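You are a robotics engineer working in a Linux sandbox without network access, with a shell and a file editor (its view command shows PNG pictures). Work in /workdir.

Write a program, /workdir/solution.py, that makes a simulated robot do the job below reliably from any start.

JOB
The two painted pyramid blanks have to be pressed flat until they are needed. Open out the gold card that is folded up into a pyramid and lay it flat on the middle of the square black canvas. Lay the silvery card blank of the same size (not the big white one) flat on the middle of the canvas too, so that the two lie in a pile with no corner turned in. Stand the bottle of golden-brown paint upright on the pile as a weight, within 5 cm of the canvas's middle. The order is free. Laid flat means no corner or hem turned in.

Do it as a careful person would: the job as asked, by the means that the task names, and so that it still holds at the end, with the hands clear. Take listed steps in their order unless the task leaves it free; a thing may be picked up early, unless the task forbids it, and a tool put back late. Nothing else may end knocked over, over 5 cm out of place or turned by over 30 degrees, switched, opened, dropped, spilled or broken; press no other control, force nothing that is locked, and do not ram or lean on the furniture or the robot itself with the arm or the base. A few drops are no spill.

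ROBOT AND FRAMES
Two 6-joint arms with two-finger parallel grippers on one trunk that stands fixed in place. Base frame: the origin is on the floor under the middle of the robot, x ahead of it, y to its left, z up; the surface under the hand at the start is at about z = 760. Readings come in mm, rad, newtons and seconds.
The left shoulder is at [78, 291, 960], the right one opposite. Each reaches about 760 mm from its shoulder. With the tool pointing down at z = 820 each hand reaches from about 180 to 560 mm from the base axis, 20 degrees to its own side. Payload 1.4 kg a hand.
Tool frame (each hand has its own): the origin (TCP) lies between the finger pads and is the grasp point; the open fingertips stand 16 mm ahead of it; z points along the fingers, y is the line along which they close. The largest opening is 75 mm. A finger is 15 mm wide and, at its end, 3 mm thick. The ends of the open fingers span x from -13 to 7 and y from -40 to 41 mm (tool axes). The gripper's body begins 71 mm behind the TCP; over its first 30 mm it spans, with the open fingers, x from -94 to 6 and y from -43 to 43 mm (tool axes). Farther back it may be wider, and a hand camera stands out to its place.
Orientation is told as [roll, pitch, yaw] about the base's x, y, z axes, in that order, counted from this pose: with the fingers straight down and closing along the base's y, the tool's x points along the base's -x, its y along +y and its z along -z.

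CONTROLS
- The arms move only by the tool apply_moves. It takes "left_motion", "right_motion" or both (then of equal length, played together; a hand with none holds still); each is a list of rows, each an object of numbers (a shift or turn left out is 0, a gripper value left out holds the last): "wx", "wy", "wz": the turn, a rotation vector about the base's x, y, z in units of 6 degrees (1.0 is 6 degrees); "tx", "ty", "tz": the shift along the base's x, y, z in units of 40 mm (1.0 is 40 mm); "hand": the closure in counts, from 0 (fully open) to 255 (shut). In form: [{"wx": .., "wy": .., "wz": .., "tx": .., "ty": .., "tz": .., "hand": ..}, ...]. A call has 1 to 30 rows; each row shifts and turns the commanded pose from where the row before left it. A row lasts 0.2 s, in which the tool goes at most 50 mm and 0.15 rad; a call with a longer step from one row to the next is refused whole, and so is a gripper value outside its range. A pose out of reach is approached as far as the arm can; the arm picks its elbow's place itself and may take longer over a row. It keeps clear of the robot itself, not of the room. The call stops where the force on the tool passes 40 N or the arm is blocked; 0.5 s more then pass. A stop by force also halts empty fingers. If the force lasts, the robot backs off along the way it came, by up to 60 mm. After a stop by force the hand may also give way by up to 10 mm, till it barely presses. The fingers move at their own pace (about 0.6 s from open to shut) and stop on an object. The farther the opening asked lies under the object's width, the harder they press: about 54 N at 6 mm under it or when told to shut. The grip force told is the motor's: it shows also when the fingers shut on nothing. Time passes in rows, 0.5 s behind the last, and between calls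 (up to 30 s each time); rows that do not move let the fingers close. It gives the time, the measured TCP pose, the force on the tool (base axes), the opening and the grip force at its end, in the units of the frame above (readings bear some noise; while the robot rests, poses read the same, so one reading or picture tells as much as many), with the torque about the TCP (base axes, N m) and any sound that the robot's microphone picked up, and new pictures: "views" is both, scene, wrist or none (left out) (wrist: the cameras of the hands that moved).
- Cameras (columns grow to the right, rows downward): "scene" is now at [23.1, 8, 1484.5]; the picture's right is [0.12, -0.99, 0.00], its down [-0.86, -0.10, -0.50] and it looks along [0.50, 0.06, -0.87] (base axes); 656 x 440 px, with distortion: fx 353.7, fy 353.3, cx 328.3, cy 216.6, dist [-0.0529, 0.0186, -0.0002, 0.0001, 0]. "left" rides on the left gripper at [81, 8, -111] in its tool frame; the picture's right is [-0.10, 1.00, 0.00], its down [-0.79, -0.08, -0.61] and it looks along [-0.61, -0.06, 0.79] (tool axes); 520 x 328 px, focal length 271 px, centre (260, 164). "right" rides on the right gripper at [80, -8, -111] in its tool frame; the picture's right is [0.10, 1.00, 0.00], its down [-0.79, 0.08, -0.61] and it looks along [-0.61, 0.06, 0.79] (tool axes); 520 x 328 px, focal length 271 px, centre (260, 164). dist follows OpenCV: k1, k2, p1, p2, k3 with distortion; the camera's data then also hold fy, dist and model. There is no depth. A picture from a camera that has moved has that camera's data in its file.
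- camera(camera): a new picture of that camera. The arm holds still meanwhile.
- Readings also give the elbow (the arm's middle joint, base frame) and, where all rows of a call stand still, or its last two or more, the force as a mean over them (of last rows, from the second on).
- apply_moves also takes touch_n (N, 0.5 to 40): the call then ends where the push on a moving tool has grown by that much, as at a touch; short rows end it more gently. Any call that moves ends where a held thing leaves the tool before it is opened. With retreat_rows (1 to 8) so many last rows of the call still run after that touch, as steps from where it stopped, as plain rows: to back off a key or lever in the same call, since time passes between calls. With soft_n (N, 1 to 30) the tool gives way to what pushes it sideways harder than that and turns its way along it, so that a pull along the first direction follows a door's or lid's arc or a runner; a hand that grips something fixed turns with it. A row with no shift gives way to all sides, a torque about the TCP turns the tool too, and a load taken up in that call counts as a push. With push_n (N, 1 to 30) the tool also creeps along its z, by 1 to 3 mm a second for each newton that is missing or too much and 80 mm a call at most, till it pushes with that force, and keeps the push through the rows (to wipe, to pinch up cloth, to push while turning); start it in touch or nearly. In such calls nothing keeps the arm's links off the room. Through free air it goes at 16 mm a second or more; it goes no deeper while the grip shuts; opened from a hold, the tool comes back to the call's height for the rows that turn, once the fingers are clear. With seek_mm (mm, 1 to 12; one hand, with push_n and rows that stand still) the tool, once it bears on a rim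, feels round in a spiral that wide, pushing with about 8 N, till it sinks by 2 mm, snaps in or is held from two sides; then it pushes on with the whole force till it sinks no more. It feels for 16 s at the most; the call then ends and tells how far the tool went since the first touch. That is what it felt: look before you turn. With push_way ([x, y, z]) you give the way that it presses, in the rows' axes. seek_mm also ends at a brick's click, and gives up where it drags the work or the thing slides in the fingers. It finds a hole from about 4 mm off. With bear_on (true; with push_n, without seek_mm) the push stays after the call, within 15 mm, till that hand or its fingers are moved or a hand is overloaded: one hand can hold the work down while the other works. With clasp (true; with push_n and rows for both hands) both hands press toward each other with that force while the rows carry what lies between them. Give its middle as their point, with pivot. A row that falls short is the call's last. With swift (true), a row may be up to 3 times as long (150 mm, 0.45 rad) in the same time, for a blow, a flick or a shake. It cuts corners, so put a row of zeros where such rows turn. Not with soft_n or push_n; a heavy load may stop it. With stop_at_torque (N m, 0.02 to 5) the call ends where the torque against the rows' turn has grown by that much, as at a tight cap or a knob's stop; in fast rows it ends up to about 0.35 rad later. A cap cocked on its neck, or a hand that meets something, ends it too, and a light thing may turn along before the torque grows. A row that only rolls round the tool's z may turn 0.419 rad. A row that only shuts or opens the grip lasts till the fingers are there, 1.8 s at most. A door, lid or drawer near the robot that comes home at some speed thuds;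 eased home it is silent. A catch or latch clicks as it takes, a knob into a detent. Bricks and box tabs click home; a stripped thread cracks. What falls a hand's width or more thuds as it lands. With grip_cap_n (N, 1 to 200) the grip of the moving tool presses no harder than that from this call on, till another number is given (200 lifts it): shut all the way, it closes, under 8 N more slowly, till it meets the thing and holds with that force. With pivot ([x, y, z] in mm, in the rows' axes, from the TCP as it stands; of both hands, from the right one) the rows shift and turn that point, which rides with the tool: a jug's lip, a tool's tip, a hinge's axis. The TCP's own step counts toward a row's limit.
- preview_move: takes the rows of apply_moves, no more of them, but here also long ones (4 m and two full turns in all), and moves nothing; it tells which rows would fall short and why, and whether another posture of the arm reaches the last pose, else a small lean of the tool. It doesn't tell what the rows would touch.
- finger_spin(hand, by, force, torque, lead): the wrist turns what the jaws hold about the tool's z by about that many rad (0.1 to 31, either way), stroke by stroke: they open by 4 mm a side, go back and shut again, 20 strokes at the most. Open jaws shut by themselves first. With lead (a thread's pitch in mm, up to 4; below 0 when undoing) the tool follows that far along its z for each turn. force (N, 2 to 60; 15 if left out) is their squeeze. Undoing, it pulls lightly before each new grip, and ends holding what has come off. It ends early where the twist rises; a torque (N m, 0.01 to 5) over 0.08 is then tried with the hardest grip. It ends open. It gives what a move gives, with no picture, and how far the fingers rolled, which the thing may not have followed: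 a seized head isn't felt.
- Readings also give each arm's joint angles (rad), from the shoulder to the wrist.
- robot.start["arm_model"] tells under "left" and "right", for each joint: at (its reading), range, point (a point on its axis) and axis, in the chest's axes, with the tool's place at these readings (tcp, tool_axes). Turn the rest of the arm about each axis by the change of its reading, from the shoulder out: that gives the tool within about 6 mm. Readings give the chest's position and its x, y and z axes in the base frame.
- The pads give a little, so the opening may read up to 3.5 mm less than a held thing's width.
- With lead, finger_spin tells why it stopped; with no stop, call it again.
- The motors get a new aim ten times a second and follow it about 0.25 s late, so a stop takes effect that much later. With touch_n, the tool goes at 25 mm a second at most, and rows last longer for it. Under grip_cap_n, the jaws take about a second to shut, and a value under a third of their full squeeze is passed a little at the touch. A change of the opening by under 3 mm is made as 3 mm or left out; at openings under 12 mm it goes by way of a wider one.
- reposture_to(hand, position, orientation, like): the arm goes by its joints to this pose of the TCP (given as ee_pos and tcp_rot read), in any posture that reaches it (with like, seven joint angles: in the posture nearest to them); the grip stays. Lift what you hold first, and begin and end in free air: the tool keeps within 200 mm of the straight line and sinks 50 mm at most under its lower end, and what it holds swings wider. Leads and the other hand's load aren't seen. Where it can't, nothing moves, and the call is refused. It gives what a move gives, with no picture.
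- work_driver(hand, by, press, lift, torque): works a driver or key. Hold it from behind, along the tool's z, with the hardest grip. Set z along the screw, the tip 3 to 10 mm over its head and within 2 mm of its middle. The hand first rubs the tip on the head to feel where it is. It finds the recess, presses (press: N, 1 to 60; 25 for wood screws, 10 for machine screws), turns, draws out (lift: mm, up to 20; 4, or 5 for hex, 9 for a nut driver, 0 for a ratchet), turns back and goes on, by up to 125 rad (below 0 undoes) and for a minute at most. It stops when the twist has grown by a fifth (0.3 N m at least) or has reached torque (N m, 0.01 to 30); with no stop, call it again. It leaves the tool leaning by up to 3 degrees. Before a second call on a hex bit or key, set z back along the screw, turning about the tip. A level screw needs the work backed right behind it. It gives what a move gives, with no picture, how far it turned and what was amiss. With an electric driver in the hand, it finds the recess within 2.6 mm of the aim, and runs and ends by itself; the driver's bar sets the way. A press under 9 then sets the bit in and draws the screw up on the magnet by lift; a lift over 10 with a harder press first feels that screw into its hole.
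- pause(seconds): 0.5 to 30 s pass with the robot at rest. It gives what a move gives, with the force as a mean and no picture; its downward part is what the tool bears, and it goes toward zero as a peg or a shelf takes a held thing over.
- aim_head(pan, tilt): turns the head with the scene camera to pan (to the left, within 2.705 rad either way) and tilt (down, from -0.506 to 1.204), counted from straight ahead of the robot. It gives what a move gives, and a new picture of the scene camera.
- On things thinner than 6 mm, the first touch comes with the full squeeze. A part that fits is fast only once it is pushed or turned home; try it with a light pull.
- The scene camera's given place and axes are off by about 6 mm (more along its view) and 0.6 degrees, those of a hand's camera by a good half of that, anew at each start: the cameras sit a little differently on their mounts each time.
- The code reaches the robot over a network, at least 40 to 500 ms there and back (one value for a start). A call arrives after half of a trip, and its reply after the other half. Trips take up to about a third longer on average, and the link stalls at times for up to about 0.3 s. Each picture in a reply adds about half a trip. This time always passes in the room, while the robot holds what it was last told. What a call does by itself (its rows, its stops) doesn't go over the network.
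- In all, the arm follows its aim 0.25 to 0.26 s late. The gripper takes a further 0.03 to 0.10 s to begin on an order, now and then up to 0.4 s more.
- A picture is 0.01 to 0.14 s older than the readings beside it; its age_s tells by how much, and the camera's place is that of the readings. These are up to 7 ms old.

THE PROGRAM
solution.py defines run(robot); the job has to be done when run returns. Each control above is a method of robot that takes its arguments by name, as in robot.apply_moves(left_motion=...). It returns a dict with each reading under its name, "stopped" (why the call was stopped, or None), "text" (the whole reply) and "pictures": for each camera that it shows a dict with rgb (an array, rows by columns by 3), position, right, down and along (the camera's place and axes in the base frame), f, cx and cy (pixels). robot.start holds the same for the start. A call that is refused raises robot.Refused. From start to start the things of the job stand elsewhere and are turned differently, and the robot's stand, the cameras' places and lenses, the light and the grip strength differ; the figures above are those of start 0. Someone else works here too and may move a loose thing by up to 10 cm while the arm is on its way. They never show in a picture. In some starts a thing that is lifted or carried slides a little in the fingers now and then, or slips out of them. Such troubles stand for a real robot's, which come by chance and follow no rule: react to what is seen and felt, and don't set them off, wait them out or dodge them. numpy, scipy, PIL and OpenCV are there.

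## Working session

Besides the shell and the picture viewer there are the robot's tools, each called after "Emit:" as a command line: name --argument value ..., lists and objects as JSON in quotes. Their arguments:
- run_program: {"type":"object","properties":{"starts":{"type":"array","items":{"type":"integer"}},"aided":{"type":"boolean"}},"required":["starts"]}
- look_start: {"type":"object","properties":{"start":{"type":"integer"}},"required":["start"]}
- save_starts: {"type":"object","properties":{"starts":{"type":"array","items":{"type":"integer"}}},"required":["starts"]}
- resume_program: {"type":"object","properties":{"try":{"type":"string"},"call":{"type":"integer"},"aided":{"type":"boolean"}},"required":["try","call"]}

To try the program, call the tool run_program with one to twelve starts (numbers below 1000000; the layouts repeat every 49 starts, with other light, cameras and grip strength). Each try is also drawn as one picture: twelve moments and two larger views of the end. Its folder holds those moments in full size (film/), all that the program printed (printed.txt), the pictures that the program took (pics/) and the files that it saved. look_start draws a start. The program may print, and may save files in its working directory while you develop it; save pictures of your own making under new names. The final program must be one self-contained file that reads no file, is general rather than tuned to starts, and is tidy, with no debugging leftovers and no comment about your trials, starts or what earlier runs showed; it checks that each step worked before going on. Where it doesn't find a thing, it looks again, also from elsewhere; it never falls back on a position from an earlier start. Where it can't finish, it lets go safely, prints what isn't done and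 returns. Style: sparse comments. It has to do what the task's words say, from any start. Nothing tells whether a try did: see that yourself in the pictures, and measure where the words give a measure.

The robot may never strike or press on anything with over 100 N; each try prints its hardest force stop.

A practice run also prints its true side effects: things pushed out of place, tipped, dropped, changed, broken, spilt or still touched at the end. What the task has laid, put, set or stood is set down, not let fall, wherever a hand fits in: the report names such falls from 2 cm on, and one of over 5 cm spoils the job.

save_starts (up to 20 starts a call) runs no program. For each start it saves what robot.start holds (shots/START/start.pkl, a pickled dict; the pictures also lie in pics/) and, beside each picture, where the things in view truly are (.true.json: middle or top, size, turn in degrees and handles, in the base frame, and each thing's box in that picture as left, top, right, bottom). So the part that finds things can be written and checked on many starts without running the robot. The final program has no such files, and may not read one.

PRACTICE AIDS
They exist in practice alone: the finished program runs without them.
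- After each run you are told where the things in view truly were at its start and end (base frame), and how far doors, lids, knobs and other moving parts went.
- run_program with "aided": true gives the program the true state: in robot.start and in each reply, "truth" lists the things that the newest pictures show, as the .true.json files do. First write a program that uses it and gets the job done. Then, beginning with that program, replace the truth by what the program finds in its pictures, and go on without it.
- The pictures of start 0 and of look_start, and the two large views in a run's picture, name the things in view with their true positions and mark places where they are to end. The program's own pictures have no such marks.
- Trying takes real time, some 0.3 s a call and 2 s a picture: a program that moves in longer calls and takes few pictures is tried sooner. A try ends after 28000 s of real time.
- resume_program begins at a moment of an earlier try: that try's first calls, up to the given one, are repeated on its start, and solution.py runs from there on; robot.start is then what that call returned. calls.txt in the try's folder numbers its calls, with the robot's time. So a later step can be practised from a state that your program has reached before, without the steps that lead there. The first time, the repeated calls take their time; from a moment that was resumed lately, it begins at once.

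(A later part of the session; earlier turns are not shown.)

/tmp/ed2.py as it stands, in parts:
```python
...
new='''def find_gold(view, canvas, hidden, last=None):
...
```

View /workdir/runs/095_start280/film.png

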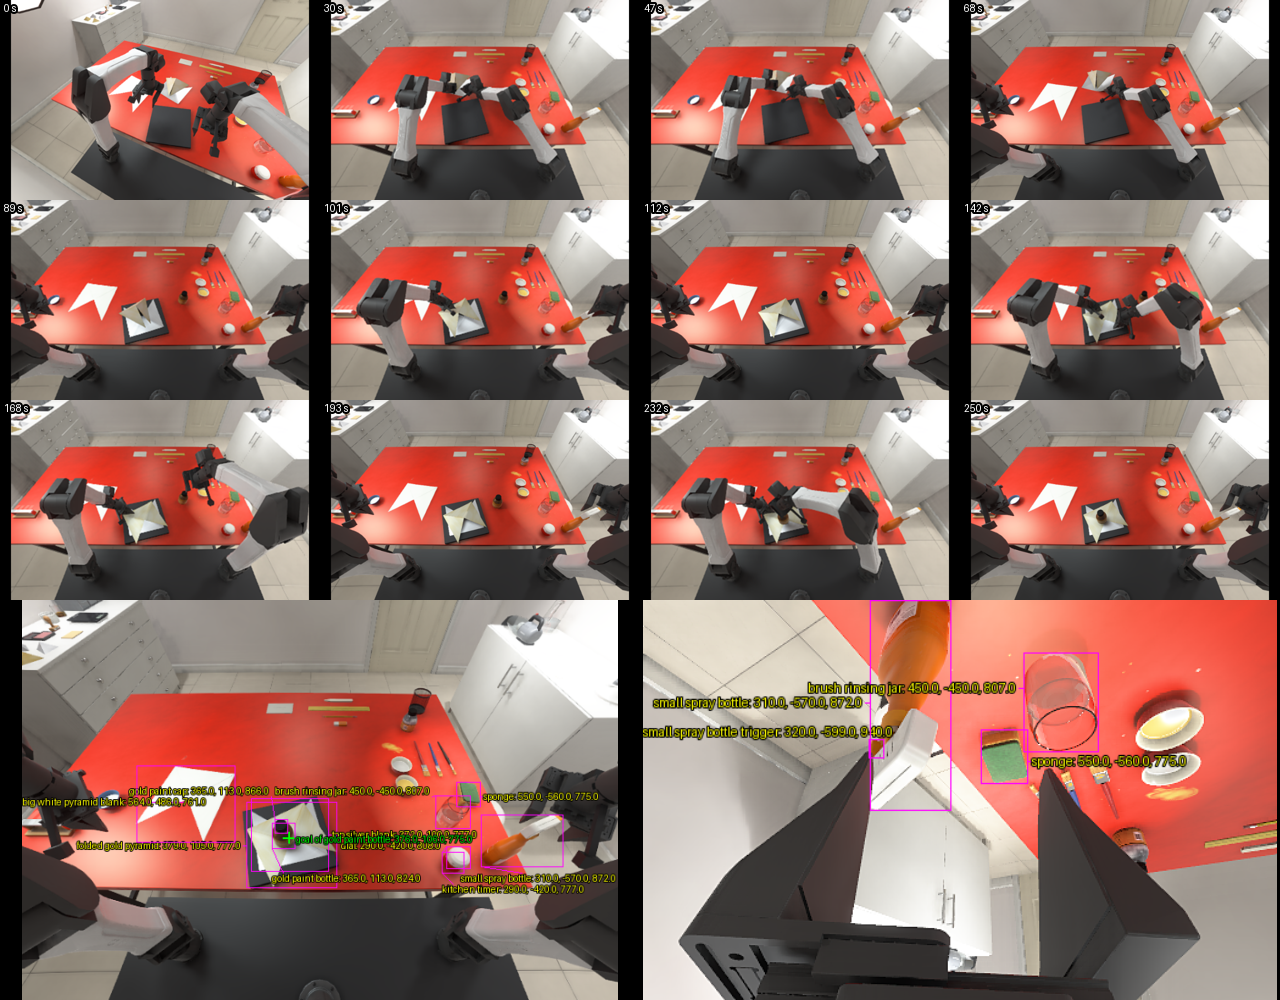

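```bash
cd /workdir && grep -n "not brought all the way" solution.py && sed -n '/def carry_bottle/,+70p' solution.py | head -5; ls runs/095_start280/pics; sed -n 1150,1580p solution.py
```

```text
1216:            raise Trouble("the silver card was not brought all the way")
1360:                raise Trouble("the gold card was not brought all the way")
1471:                raise Trouble("the bottle was not brought all the way")
    def carry_bottle(self, places, tools):
        """Carries the bottle through the poses; if the left hand is in the way, that one gives way."""
        arm = self.right
        for _ in range(2):
            ahead, path = np.linalg.norm(places - arm.pose()[0], axis=1).argmin(), [arm.q]
000_left.json
000_left.png
000_right.json
000_right.png
000_scene.json
000_scene.png
002_scene.json
002_scene.png
003_scene.json
003_scene.png
028_right.json
028_right.png
036_right.json
036_right.png
037_right.json
037_right.png
050_scene.json
050_scene.png
055_scene.json
055_scene.png
062_scene.json
062_scene.png
063_scene.json
063_scene.png
064_left.json
064_left.png
077_scene.json
077_scene.png
078_scene.json
078_scene.png
079_right.json
079_right.png
091_left.json
091_left.png
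104_scene.json
104_scene.png
105_scene.json
105_scene.png
106_left.json
106_left.png
116_right.json
116_right.png
119_right.json
119_right.png
121_right.json
121_right.png
123_right.json
123_right.png
132_scene.json
132_scene.png
133_scene.json
133_scene.png
134_left.json
134_left.png
145_right.json
145_right.png
148_right.json
148_right.png
150_right.json
150_right.png
152_right.json
152_right.png
170_scene.json
170_scene.png
171_scene.json
171_scene.png
        """Holds the open right hand over the blank's corner; gives the corner's pixel in the hand's picture."""
        arm, corner = self.right, corner + (self.felt_table - TABLE_Z) * UP
        hover = corner - R @ SCOOP_TIP - 25 * heading(azimuth(R[:, 2])) + 32 * UP
        options = dict(hand=counts(SCOOP_OPENING), rest=2, views="wrist")
        if from_afar:
            self.travel({arm: (hover, R)}, **options)
        else:
            self.must(self.body.slide(arm, hover, R, **options))
        self.learn_mount(arm)
        pixel = find_corner(self.hand_view(arm), corner, crease)
        if pixel is None:
            raise Trouble("the silver card's corner is not where it was")
        return pixel

    def scoop_corner(self, pixel, crease, az):
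        """Slides the right hand's lower finger under the corner and shuts; gives the hand's height on the table."""
        body, arm, view = self.body, self.right, self.hand_view(self.right)
        ahead, aside = heading(az), heading(az + 90)
        miss = view.hit(pixel, self.felt_table + 3) - self.lower_finger(arm)
        for attempt in range(4):
            body.shift(arm, at_height(miss - 15 * ahead + 5.5 * aside, -5 if attempt == 0 else 0), step=8)
            level = self.touch_down(arm, 4, views="wrist")
            finger, close = self.lower_finger(arm), self.hand_view(arm)
            self.felt_table, corner = finger[2], view.hit(pixel, finger[2] + 2)
            seen = find_corner(close, corner, crease)
            if seen is not None and flat_distance(close.hit(seen, corner[2]), corner) < 18:
                view, pixel, corner = close, seen, close.hit(seen, corner[2])
            miss = corner - finger
            if 5 < miss @ ahead < 26 and abs(miss @ aside + 5.5) < 3:
                break
            body.shift(arm, 22 * UP, step=10)
        else:
            raise Trouble("the finger did not come to the silver card's corner")
        self.creep(arm, (miss @ ahead + 9) * ahead, level)
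        self.must(body.shift(arm, 5 * ahead + 3 * UP, step=4))
        (p, steep), flat = arm.pose(), tool(az, CARRY_TILT, 90)
        turned = (steep - flat) @ SCOOP_TIP
        self.must(body.slide(arm, p + turned + 9 * ahead + 3 * UP, flat, step=6))
        body.shift(arm, 4 * UP, hand=SHUT, rest=4)
        if not self.holds_card(arm):
            raise Trouble("the silver card's corner was missed")
        return level + turned[2]

    def holds_card(self, arm):
        return 0.15 < self.body.opening(arm) < 6

    def check_unmoved(self, scene):
        view = View(self.picture())
        for name, before, now in (("canvas", scene.canvas, find_canvas(view, scene.canvas)),
                                  ("bottle", scene.bottle, find_bottle(view, TABLE_Z))):
            if now is not None and 25 < flat_distance(now, before) < 130:
                raise Trouble(f"the {name} has been moved")

    def draw_silver(self, scene, carry, z):
        body, arm = self.body, self.right
        self.check_unmoved(scene)
        self.must(body.slide(arm, at_height(arm.pose()[0], z), step=8))
        p, R = arm.pose()
        path = [arm.q]
        for grip, turn in zip(carry.grips, carry.turns):
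            path += arm.line(p + grip - at_height(carry.grips[0], CARRY_Z), rot_z(turn) @ R, 16, path[-1]) or []
        drawn = body.play({arm: path}, rest=1)
        turn = wrap(azimuth(arm.pose()[1][:, 2]) - azimuth(R[:, 2]))
        scene.silver[:2] = (arm.pose()[0] + rot_z(turn) @ (at_height(scene.silver, 0) - p))[:2]
        scene.silver[2] += turn
        if not drawn or not self.holds_card(arm):
            raise Trouble("the silver card was not brought all the way")
        scene = self.look()
        if scene.silver is not None and 8 < np.linalg.norm(scene.miss(scene.silver)) < 60:
            body.shift(arm, scene.miss(scene.silver), step=8)

    # Pressing and sliding the cards

    def finger_stance(self, scene, arm, spots, merits, way=STILL, *obstacles):
        """A good spot of the cards for the shut fingers, and a stance in which they can slide it the given way."""
        side, stances = 1 if arm is self.right else -1, []
        leans = list(product((30, 40, 20, 50, 58), (20, 40, 0, -20, 65, 90), (90, -90)))
        for index in best_apart(spots, merits):
            spot = spots[index]
            low = at_height(spot, scene.surface(spot) - 10)
            for rank, (tilt, turn, roll) in enumerate(leans):
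                R = tool(arm.bearing(spot) + side * turn, tilt, side * roll)
                places = np.array([spot + 60 * UP, low, low + way]) - 16 * R[:, 2]
                failures = sum(np.vdot(R, failed) > 2.97 for failed in self.failed_leans)
                dislike = merits.max() - merits[index] + rank / 3.6 + 5 * max(tilt - 40, 0) + 25 * failures
                stances.append(Stance(spot, R, places, dislike))
        return choose_stance(scene, arm, stances, bottle_obstacle(scene.bottle), self.other_hand(arm), *obstacles)

    def look_closely(self, scene, arm, stance):
        """Brings the shut hand near a spot of the cards; gives how far that spot shows from where it was."""
        spot, R = stance.spot, stance.R
        over = spot + 30 * UP - 16 * R[:, 2]
        backs = (120, 60, 0) if R[2, 2] < -0.7 else (0, 60)
        lookouts = [at_height(over + 45 * R[:, 0] - back * R[:, 2], CANVAS_Z + 165) for back in backs]
        lookout = next((point for point in lookouts if arm.solve(point, R) is not None), over + 60 * UP)
        self.travel({arm: (lookout, R)}, hand=SHUT, rest=2, views="wrist")
        faces = np.array([face for face in scene.pile() if flat_distance(face[0], spot) < 180])
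        shift = cards_shift(self.hand_view(arm), faces, spot, lookout + SHUT_FINGERS @ R.T)
        if shift is None or np.linalg.norm(shift) > 50:
            raise Trouble("the cards are not where they were")
        return at_height(shift, 0)

    def finger_on(self, scene, arm, stance, press=None):
        """Lowers the shut fingers over a spot of the cards, and presses on it if that is asked."""
        body, spot, R = self.body, stance.spot, stance.R
        self.failed_leans.append(R)
        over = spot + 30 * UP - 16 * R[:, 2] + self.look_closely(scene, arm, stance)
        self.must(body.play({arm: arm.line(at_height(over, max(over[2], CANVAS_Z + 125)))}))
        self.must(body.slide(arm, over))
        self.must(body.slide(arm, at_height(over, scene.surface(spot) + 28 - 16 * R[2, 2]), step=7))
        if press:
            self.touch_down(arm, press)
        else:
            self.must(body.shift(arm, -14 * UP, step=7))
        self.failed_leans.pop()

    def slide_by(self, scene, arm, spots, merits, way):
        self.finger_on(scene, arm, self.finger_stance(scene, arm, spots, merits, way), 7)
        self.must(self.body.shift(arm, way, step=6))

    def open_gold(self, scene, fully):
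        """A press on its middle face, just behind the apex, spreads the pyramid."""
        stance = self.finger_stance(scene, self.left, scene.on_gold(180, 18)[None], np.zeros(1))
        self.finger_on(scene, self.left, stance, 8 if fully else None)

    def gold_spots(self, scene, way, alone):
        """Spots for sliding the gold blank, alone or with the silver one, and their merits."""
        spots = np.array([scene.on_gold(az, radius) for az in range(60, 301, 15) for radius in range(30, 101, 10)])
        over_silver = on_blank(scene.silver, spots)
        if alone:
            along = np.array([on_blank(scene.silver, spots + share * way) for share in np.linspace(0, 1, 5)])
            over_silver = np.maximum(-along.max(0), np.minimum(along.min(0), 20))
        margins = [over_silver, on_blank(scene.gold, spots), scene.on_canvas(spots), scene.on_canvas(spots + way)]
        off_best = np.linalg.norm(spots - scene.on_gold(180, 40), axis=1)
        return spots, 3 * np.minimum(np.min(margins, 0), 25) - off_best / 2

    def bare_silver(self, scene, way, gold_way=STILL):
        """Spots of the silver blank, and by how much each stays on the canvas and beside the gold blank."""
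        spots = np.array([scene.on_silver(x, y) for x, y in grid(*[np.arange(-96, 97, 8)] * 2)])
        margins = [on_blank(scene.silver, spots), scene.on_canvas(spots), scene.on_canvas(spots + way)]
        margins += [-on_blank(scene.gold, spots - share * gold_way) for share in (0, 0.5, 1)]
        return spots, np.min(margins, 0)

    def slide_gold_alone(self, scene, way, pins, margins):
        """The right hand pins the silver blank while the left one slides the gold one over it."""
        spots, merits = self.gold_spots(scene, way, True)
        coming = self.finger_stance(scene, self.left, spots, merits, way)
        left_hand = hand_obstacle(self.left, coming.places, coming.R)
        self.finger_on(scene, self.right, self.finger_stance(scene, self.right, pins, 4 * margins, STILL, left_hand), 9)
        self.slide_by(scene, self.left, spots, merits, way)

    # Carrying the opened gold blank by itself, if it has stayed behind

    def apex_stances(self, scene, arm, roll):
        """Stances for gripping the gold blank's apex through its notch, and for laying the blank on the middle."""
        def best(choices):
            stances = []
            for apex, az, dislike in choices:
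                R = tool(az, APEX_TILT, roll) @ FINGER_SLANT
                tips = apex + np.array([APEX_LIFT * UP, APEX_BITE * heading(az), -30 * heading(az)])
                stances.append(Stance(apex, R, tips - R @ FINGER_TIP, dislike))
            return choose_stance(scene, arm, stances, bottle_obstacle(scene.bottle), self.other_hand(arm))

        def laying(turn):
            """Best square to the canvas, clear of the robot's stand, and with the silver blank showing in the notch."""
            notch = scene.gold[2] + turn
            apex = scene.middle + 36 * UP + APEX_OFFSET * heading(notch)
            aside = shortfall(blank_outline(np.r_[apex[:2], notch, 0])[:, 0].min(), STAND_FRONT + 8)
            askew, apart = wrap(notch - scene.canvas[2], 90), wrap(notch - scene.silver[2])
            dislike = abs(turn) / 15 + abs(askew) / 5 + shortfall(abs(apart), 30) / 3 + aside / 2
            return apex + [aside, 0, 0], scene.gold[2] + 180 + turn, dislike

        taking = best([(scene.on_gold(0, 0), scene.gold[2] + 180, 0)])
        return taking, best(map(laying, range(-130, 131, 10)))

    def grip_apex(self, scene, arm, stance):
        """Feels for the ground in the notch, and from there slips the lower finger under the apex."""
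        body, ahead = self.body, heading(scene.gold[2] + 180)
        apex = stance.spot + self.look_closely(scene, arm, stance)
        tips = apex + np.outer(np.linspace(-25, APEX_BITE + 12, 6), ahead)
        lane = tips - stance.R @ FINGER_TIP
        self.must(body.slide(arm, at_height(lane[0], CANVAS_Z + 110), hand=counts(APEX_OPENING)))
        self.must(body.slide(arm, at_height(lane[0], CANVAS_Z + 60), step=10))
        ground = scene.surface(tips[0])
        lane[:, 2] = self.touch_down(arm, 2) + 4 + max(stance.spot[2] - 40, *map(scene.surface, tips)) - ground
        for point in lane:
            body.settle(arm, point)
        body.shift(arm, 2 * UP, hand=SHUT, rest=4)
        if not self.holds_card(arm):
            raise Trouble("the gold card's apex was missed")

    def carry_gold(self, scene):
        """Lifts the gold blank onto the middle by its apex; False if no hand can."""
        body, plans = self.body, []
        for arm, roll in product((self.left, self.right), (90, -90)):
            with suppress(Trouble):
                plans.append((arm, *self.apex_stances(scene, arm, roll)))
        if not plans:
            return False
        arm, taking, laying = min(plans, key=lambda plan: plan[1].dislike + plan[2].dislike)
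        way = np.linspace(taking.spot, laying.spot, 12)
        near = min(flat_distance(apex, scene.bottle) for apex in way) < CREASE + BOTTLE_RADIUS
        if near and self.move_bottle_aside(scene, np.r_[way, scene.pile().reshape(-1, 3)]):
            return True
        try:
            self.grip_apex(scene, arm, taking)
            goal = laying.places[1]
            self.must(body.slide(arm, at_height(arm.pose()[0], goal[2] + APEX_LIFT), step=12))
            self.must(body.slide(arm, goal + APEX_LIFT * UP, laying.R, step=20))
            if not self.holds_card(arm):
                raise Trouble("the gold card was not brought all the way")
            self.must(body.slide(arm, goal, step=8))
            scene.gold[:3] = at_height(laying.spot, azimuth(laying.R @ taking.R.T @ heading(scene.gold[2])))
        finally:
            body.grip(arm, counts(30))
            body.shift(arm, -60 * arm.pose()[1] @ FINGER_SLANT[2], step=10)
        return True

    # The bottle

    def bottle_stances(self, scene, goal):
        """The right hand's orientations for taking the bottle and for setting it down at the goal."""
        def stance(foot, tilt):
            cap, az = foot + CAP_Z * UP, self.right.bearing(foot)
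            places = np.array([cap + 45 * UP, cap + 20 * heading(az)])
            stances = [Stance(foot, tool(az + turn, tilt), places, abs(turn) / 6) for turn in range(-30, 61, 15)]
            return choose_stance(scene, self.right, stances, self.other_hand(self.right)).R

        for tilt in (30, 38, 46, 54, 60, 64, 68, 72, 76):
            try:
                return stance(scene.bottle, tilt), stance(goal, tilt)
            except Trouble:
                continue
        raise Trouble("the bottle is out of reach")

    def take_bottle(self, scene, R):
        """Nears the bottle's cap look by look and grips it."""
        body, arm, cap = self.body, self.right, scene.cap()
        stages = [(15, 90), (8, 0)] if scene.fallen else [(20, 65), (12, 25)] + [(7, 0)] * 5
        self.travel({arm: (cap - R @ PAD - 140 * R[:, 2], R)}, hand=0, rest=2, views="wrist")
        if arm not in self.mount:
            self.learn_mount(arm)
        for doubt, short in stages:
            shift = cap_shift(self.hand_view(arm), cap, scene.bottle_axes, doubt)
            if shift is None or np.linalg.norm(shift) > 3 * doubt:
                self.refuted = None if scene.fallen else scene.bottle
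                raise Trouble("the bottle is not where it was")
            cap = cap + shift
            goal = cap - R @ PAD - short * R[:, 2]
            miss = goal - arm.measured(body.reply)[0]
            if not short and (abs(miss @ R) < (3, 4, 4)).all():
                break
            if np.linalg.norm(miss) > 15:
                self.must(body.shift(arm, miss, step=10 + short / 8))
            if not short:
                body.settle(arm, goal)
            body.grip(arm, 0, rest=1, views="wrist")
        body.grip(arm, SHUT, rest=4)
        if not self.holds_bottle():
            raise Trouble("the bottle's cap was missed")

    def holds_bottle(self):
        return 28 < self.body.opening(self.right) < 42 and self.body.reply["right_finger_force"] > 1

    def bottle_route(self, scene, goal):
        """Places for the bottle's foot: close over the table and the pile, round other things and the canvas."""
        def clear(gaps):
            return gaps.min() >= min(BOTTLE_RADIUS + 10, gaps[0] - 5, gaps[-1] - 5)

        shares = np.linspace(0, 1, 25)[:, None]
        straight = scene.bottle + shares * (goal - scene.bottle)
        bow = np.sin(np.pi * shares) * heading(azimuth(goal - scene.bottle) + 90)
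        routes = (straight + width * bow for width in (0, 30, -30, 60, -60, 100, -100))
        routes = [feet for feet in routes if clear(scene.free_space(feet))]
        if not routes:
            return np.array([at_height(foot, CLUTTER_TOP + 16) for foot in straight])
        feet = max(routes, key=lambda feet: clear(-scene.on_canvas(feet)))
        feet[:, 2] = np.interp(scene.on_canvas(feet), (-110, -70), (TABLE_Z, CANVAS_Z + 5)) + 18
        return feet

    def carry_bottle(self, places, tools):
        """Carries the bottle through the poses; if the left hand is in the way, that one gives way."""
        arm = self.right
        for _ in range(2):
            ahead, path = np.linalg.norm(places - arm.pose()[0], axis=1).argmin(), [arm.q]
            for place, R in zip(places[ahead:], tools[ahead:]):
                path += arm.line(place, R, 20, path[-1]) or []
            if self.body.play({arm: path}, grip_cap_n=FULL_GRIP):
                return self.holds_bottle()
            if self.body.reply["stopped"] or not self.holds_bottle():
                break
            self.withdraw(self.left)
            places = places + 25 * UP
        return False

    def release_bottle(self):
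        """Sets the bottle down if it is still held, and backs off it."""
        body, arm = self.body, self.right
        for _ in range(4):
            try:
                if self.holds_bottle():
                    self.touch_down(arm, 3)
                    body.grip(arm, counts(48))
                break
            except Trouble:
                self.withdraw(self.left)
                body.shift(arm, -12 * heading(arm.bearing(arm.pose()[0])))
        body.grip(arm, 0, rest=2, grip_cap_n=FULL_GRIP)
        if self.height(arm) < TRAVEL_Z - 20:
            body.shift(arm, -55 * arm.pose()[1][:, 2], step=12)

    def lead_bottle(self, scene, caps, tools, squeeze=FULL_GRIP):
        """Takes the bottle, leads its cap through the places with the hand in the orientations, and sets it down."""
        body, arm = self.body, self.right
        try:
            self.take_bottle(scene, tools[0])
            places = arm.measured(body.reply)[0] + caps - scene.cap() - (tools - tools[0]) @ PAD
            lifted = body.slide(arm, places[0], step=8, rest=2, grip_cap_n=squeeze) and self.holds_bottle()
            sag = np.clip(arm.pose()[0][2] - self.height(arm), 0, 14)
            carried = lifted and self.carry_bottle(places + sag * UP, tools)
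            if not carried:
                raise Trouble("the bottle was not brought all the way")
            body.settle(arm, at_height(places[-1], self.height(arm)))
        finally:
            self.release_bottle()

    def move_bottle(self, scene, goal):
        first, final = self.bottle_stances(scene, goal)
        feet = self.bottle_route(scene, goal)
        self.lead_bottle(scene, feet + CAP_Z * UP, between(first, final, len(feet)))

    def stand_bottle_up(self, scene):
        """Lifts the fallen bottle in so light a grip that it swings upright, and stands it clear of the canvas."""
        cap, axis = scene.cap(), scene.bottle_axes[:, 2]
        nearer = np.clip(flat_distance(cap, self.right.points[0]) - 600, 0, 50) * heading(self.right.bearing(cap))
        top = at_height(cap - nearer, TABLE_Z + CAP_Z + 20)
        goal = top + max(scene.on_canvas(top) + 60, 0) * heading(azimuth(top - scene.middle))
        stances = []
        for turn, tilt in product(range(0, 360, 15), range(-22, 64, 5)):
            R = tool(azimuth(axis) + turn, tilt)
            R = R @ rot_z(wrap(azimuth(axis @ R), 180))
            places = np.array([cap - 140 * R[:, 2], cap, goal])
            if abs(R[2, 1]) < 0.55:
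                stances.append(Stance(cap, R, places, 60 * abs(R[2, 0] + 0.3) + 150 * abs(R[2, 1])))
        R = choose_stance(scene, self.right, stances, self.other_hand(self.right)).R
        level = R @ rot_z(wrap(azimuth(R[2]), 180))
        self.lead_bottle(scene, np.linspace(top, goal, 6), between(R, level, 6), next(self.light_grips))

    def move_bottle_aside(self, scene, busy):
        """Stands the bottle on a free place far from the busy points; False if it has no better place."""
        spots = grid(np.arange(330, 720, 15.0), np.arange(-450, 0, 15.0), [TABLE_Z])
        to_busy = np.linalg.norm(spots[:, None, :2] - busy[:, :2], axis=-1).min(1)
        merit = (2 * np.minimum(to_busy, 140) + 3 * np.minimum(scene.free_space(spots), 75)
                 + 3 * np.minimum(-scene.on_canvas(spots), 75) - 0.2 * np.linalg.norm(spots - scene.bottle, axis=1)
                 - 3 * np.maximum(np.linalg.norm((spots - self.right.points[0])[:, :2], axis=1) - 620, 0))
        goal = spots[merit.argmax()]
        if flat_distance(goal, scene.bottle) < 25:
            return False
        self.move_bottle(scene, goal)
        return True

    def weigh_down(self, scene):
        """Holds the springy gold blank flat by a face off the bottle's way, and stands the bottle over its apex."""
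        goal = at_height((scene.gold[:2] + scene.middle[:2]) / 2, CANVAS_Z + 2)
        feet, R = self.bottle_route(scene, goal)[-7::2], self.bottle_stances(scene, goal)[1]
        ways = np.array([180, 155, 205, 110, 250, 90, 270])
        spots = np.array([scene.on_gold(az, 72 / np.cos(np.radians(wrap(az, 90)))) for az in ways])
        merits = -abs(ways - 180) / 6 - 3 * shortfall(scene.on_canvas(spots), 20)
        stance = self.finger_stance(scene, self.left, spots, merits, STILL,
                                    bottle_obstacle(feet), hand_obstacle(self.right, feet + CAP_Z * UP, R))
        self.finger_on(scene, self.left, stance, 5)
        self.move_bottle(scene, goal)

    # The whole job

    def undone(self, scene):
        """What is not as the job asks."""
        checks = {f"the {name} card is not on the canvas's middle": np.linalg.norm(scene.miss(blank)) > self.slack + 14
                  for name, blank in (("gold", scene.gold), ("silver", scene.silver))}
        checks["the gold card does not lie flat"] = scene.gold[3] > FLAT_HEIGHT
        checks["the bottle does not stand on the canvas's middle"] = flat_distance(scene.bottle, scene.middle) > 38
        checks["the bottle is not upright"] = scene.fallen
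        return [words for words, failed in checks.items() if failed]

    def next_step(self, scene):
        to_gold, to_silver = scene.miss(scene.gold), scene.miss(scene.silver)
        piled = scene.on_canvas(scene.gold) > 50 and flat_distance(scene.gold, scene.silver) < 80
        if scene.fallen:
            return self.stand_bottle_up(scene)
        in_the_way = scene.on_canvas(scene.bottle) > -BOTTLE_RADIUS
        if in_the_way and self.move_bottle_aside(scene, scene.pile().reshape(-1, 3)):
            return
        if np.linalg.norm(to_silver) > 45 and not piled:
            spots, margins = self.bare_silver(scene, to_silver)
            if margins.max() > 18:
                return self.slide_by(scene, self.right, spots, 2 * margins, to_silver)
            return self.fetch_cards(scene)
        apart, together = to_gold - to_silver, (to_gold + to_silver) / 2
        stayed_behind = flat_distance(scene.gold, scene.silver) > 110
        if scene.gold[3] > OPEN_HEIGHT:
            return self.open_gold(scene, not stayed_behind)
        if stayed_behind and scene.gold[3] > FLAT_HEIGHT and self.carry_gold(scene):
            return
        leg = first_leg(scene, apart)
        pins, margins = self.bare_silver(scene, STILL, leg)
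        if np.linalg.norm(apart) > self.slack + 10 and margins.max() > 14:
            self.slack = min(self.slack + 3, 32)
            return self.slide_gold_alone(scene, leg, pins, margins)
        if np.linalg.norm(together) > self.slack:
            self.slack = min(self.slack + 3, 32)
            return self.slide_by(scene, self.left, *self.gold_spots(scene, together, False), together)
        return self.weigh_down(scene)


def run(robot):
    job, undone, troubles, weighings = Job(robot), ["the things were not found"], 0, 0
    for steps_left in range(20, -1, -1):
        try:
            scene = job.survey()
            undone = job.undone(scene)
            if flat_distance(scene.bottle, scene.middle) < 45:
                weighings += 1
            if not undone or weighings > 2 or not steps_left or troubles > 7:
                break
            job.next_step(scene)
        except (Trouble, robot.Refused) as trouble:
            print("Trouble:", trouble)
            troubles += 1
            if troubles > 9:
                break
    print("Not done: " + "; ".join(undone) if undone else "Done.")
```

```bash
cd /workdir && python -c "
from PIL import Image
d='runs/095_start280/pics/'
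names=['104_scene','123_right','132_scene','152_right']
ims=[Image.open(d+n+'.png').convert('RGB').resize((656,440)) for n in names]
o=Image.new('RGB',(1312,880))
for i,im in enumerate(ims): o.paste(im,((i%2)*656,(i//2)*440))
o.save('view/s280_carry.png')
"; ls runs/095_start280/film
```

```text
00_0s.png
01_30s.png
02_47s.png
03_68s.png
04_89s.png
05_101s.png
06_112s.png
07_142s.png
08_168s.png
09_193s.png
10_232s.png
11_250s.png
```

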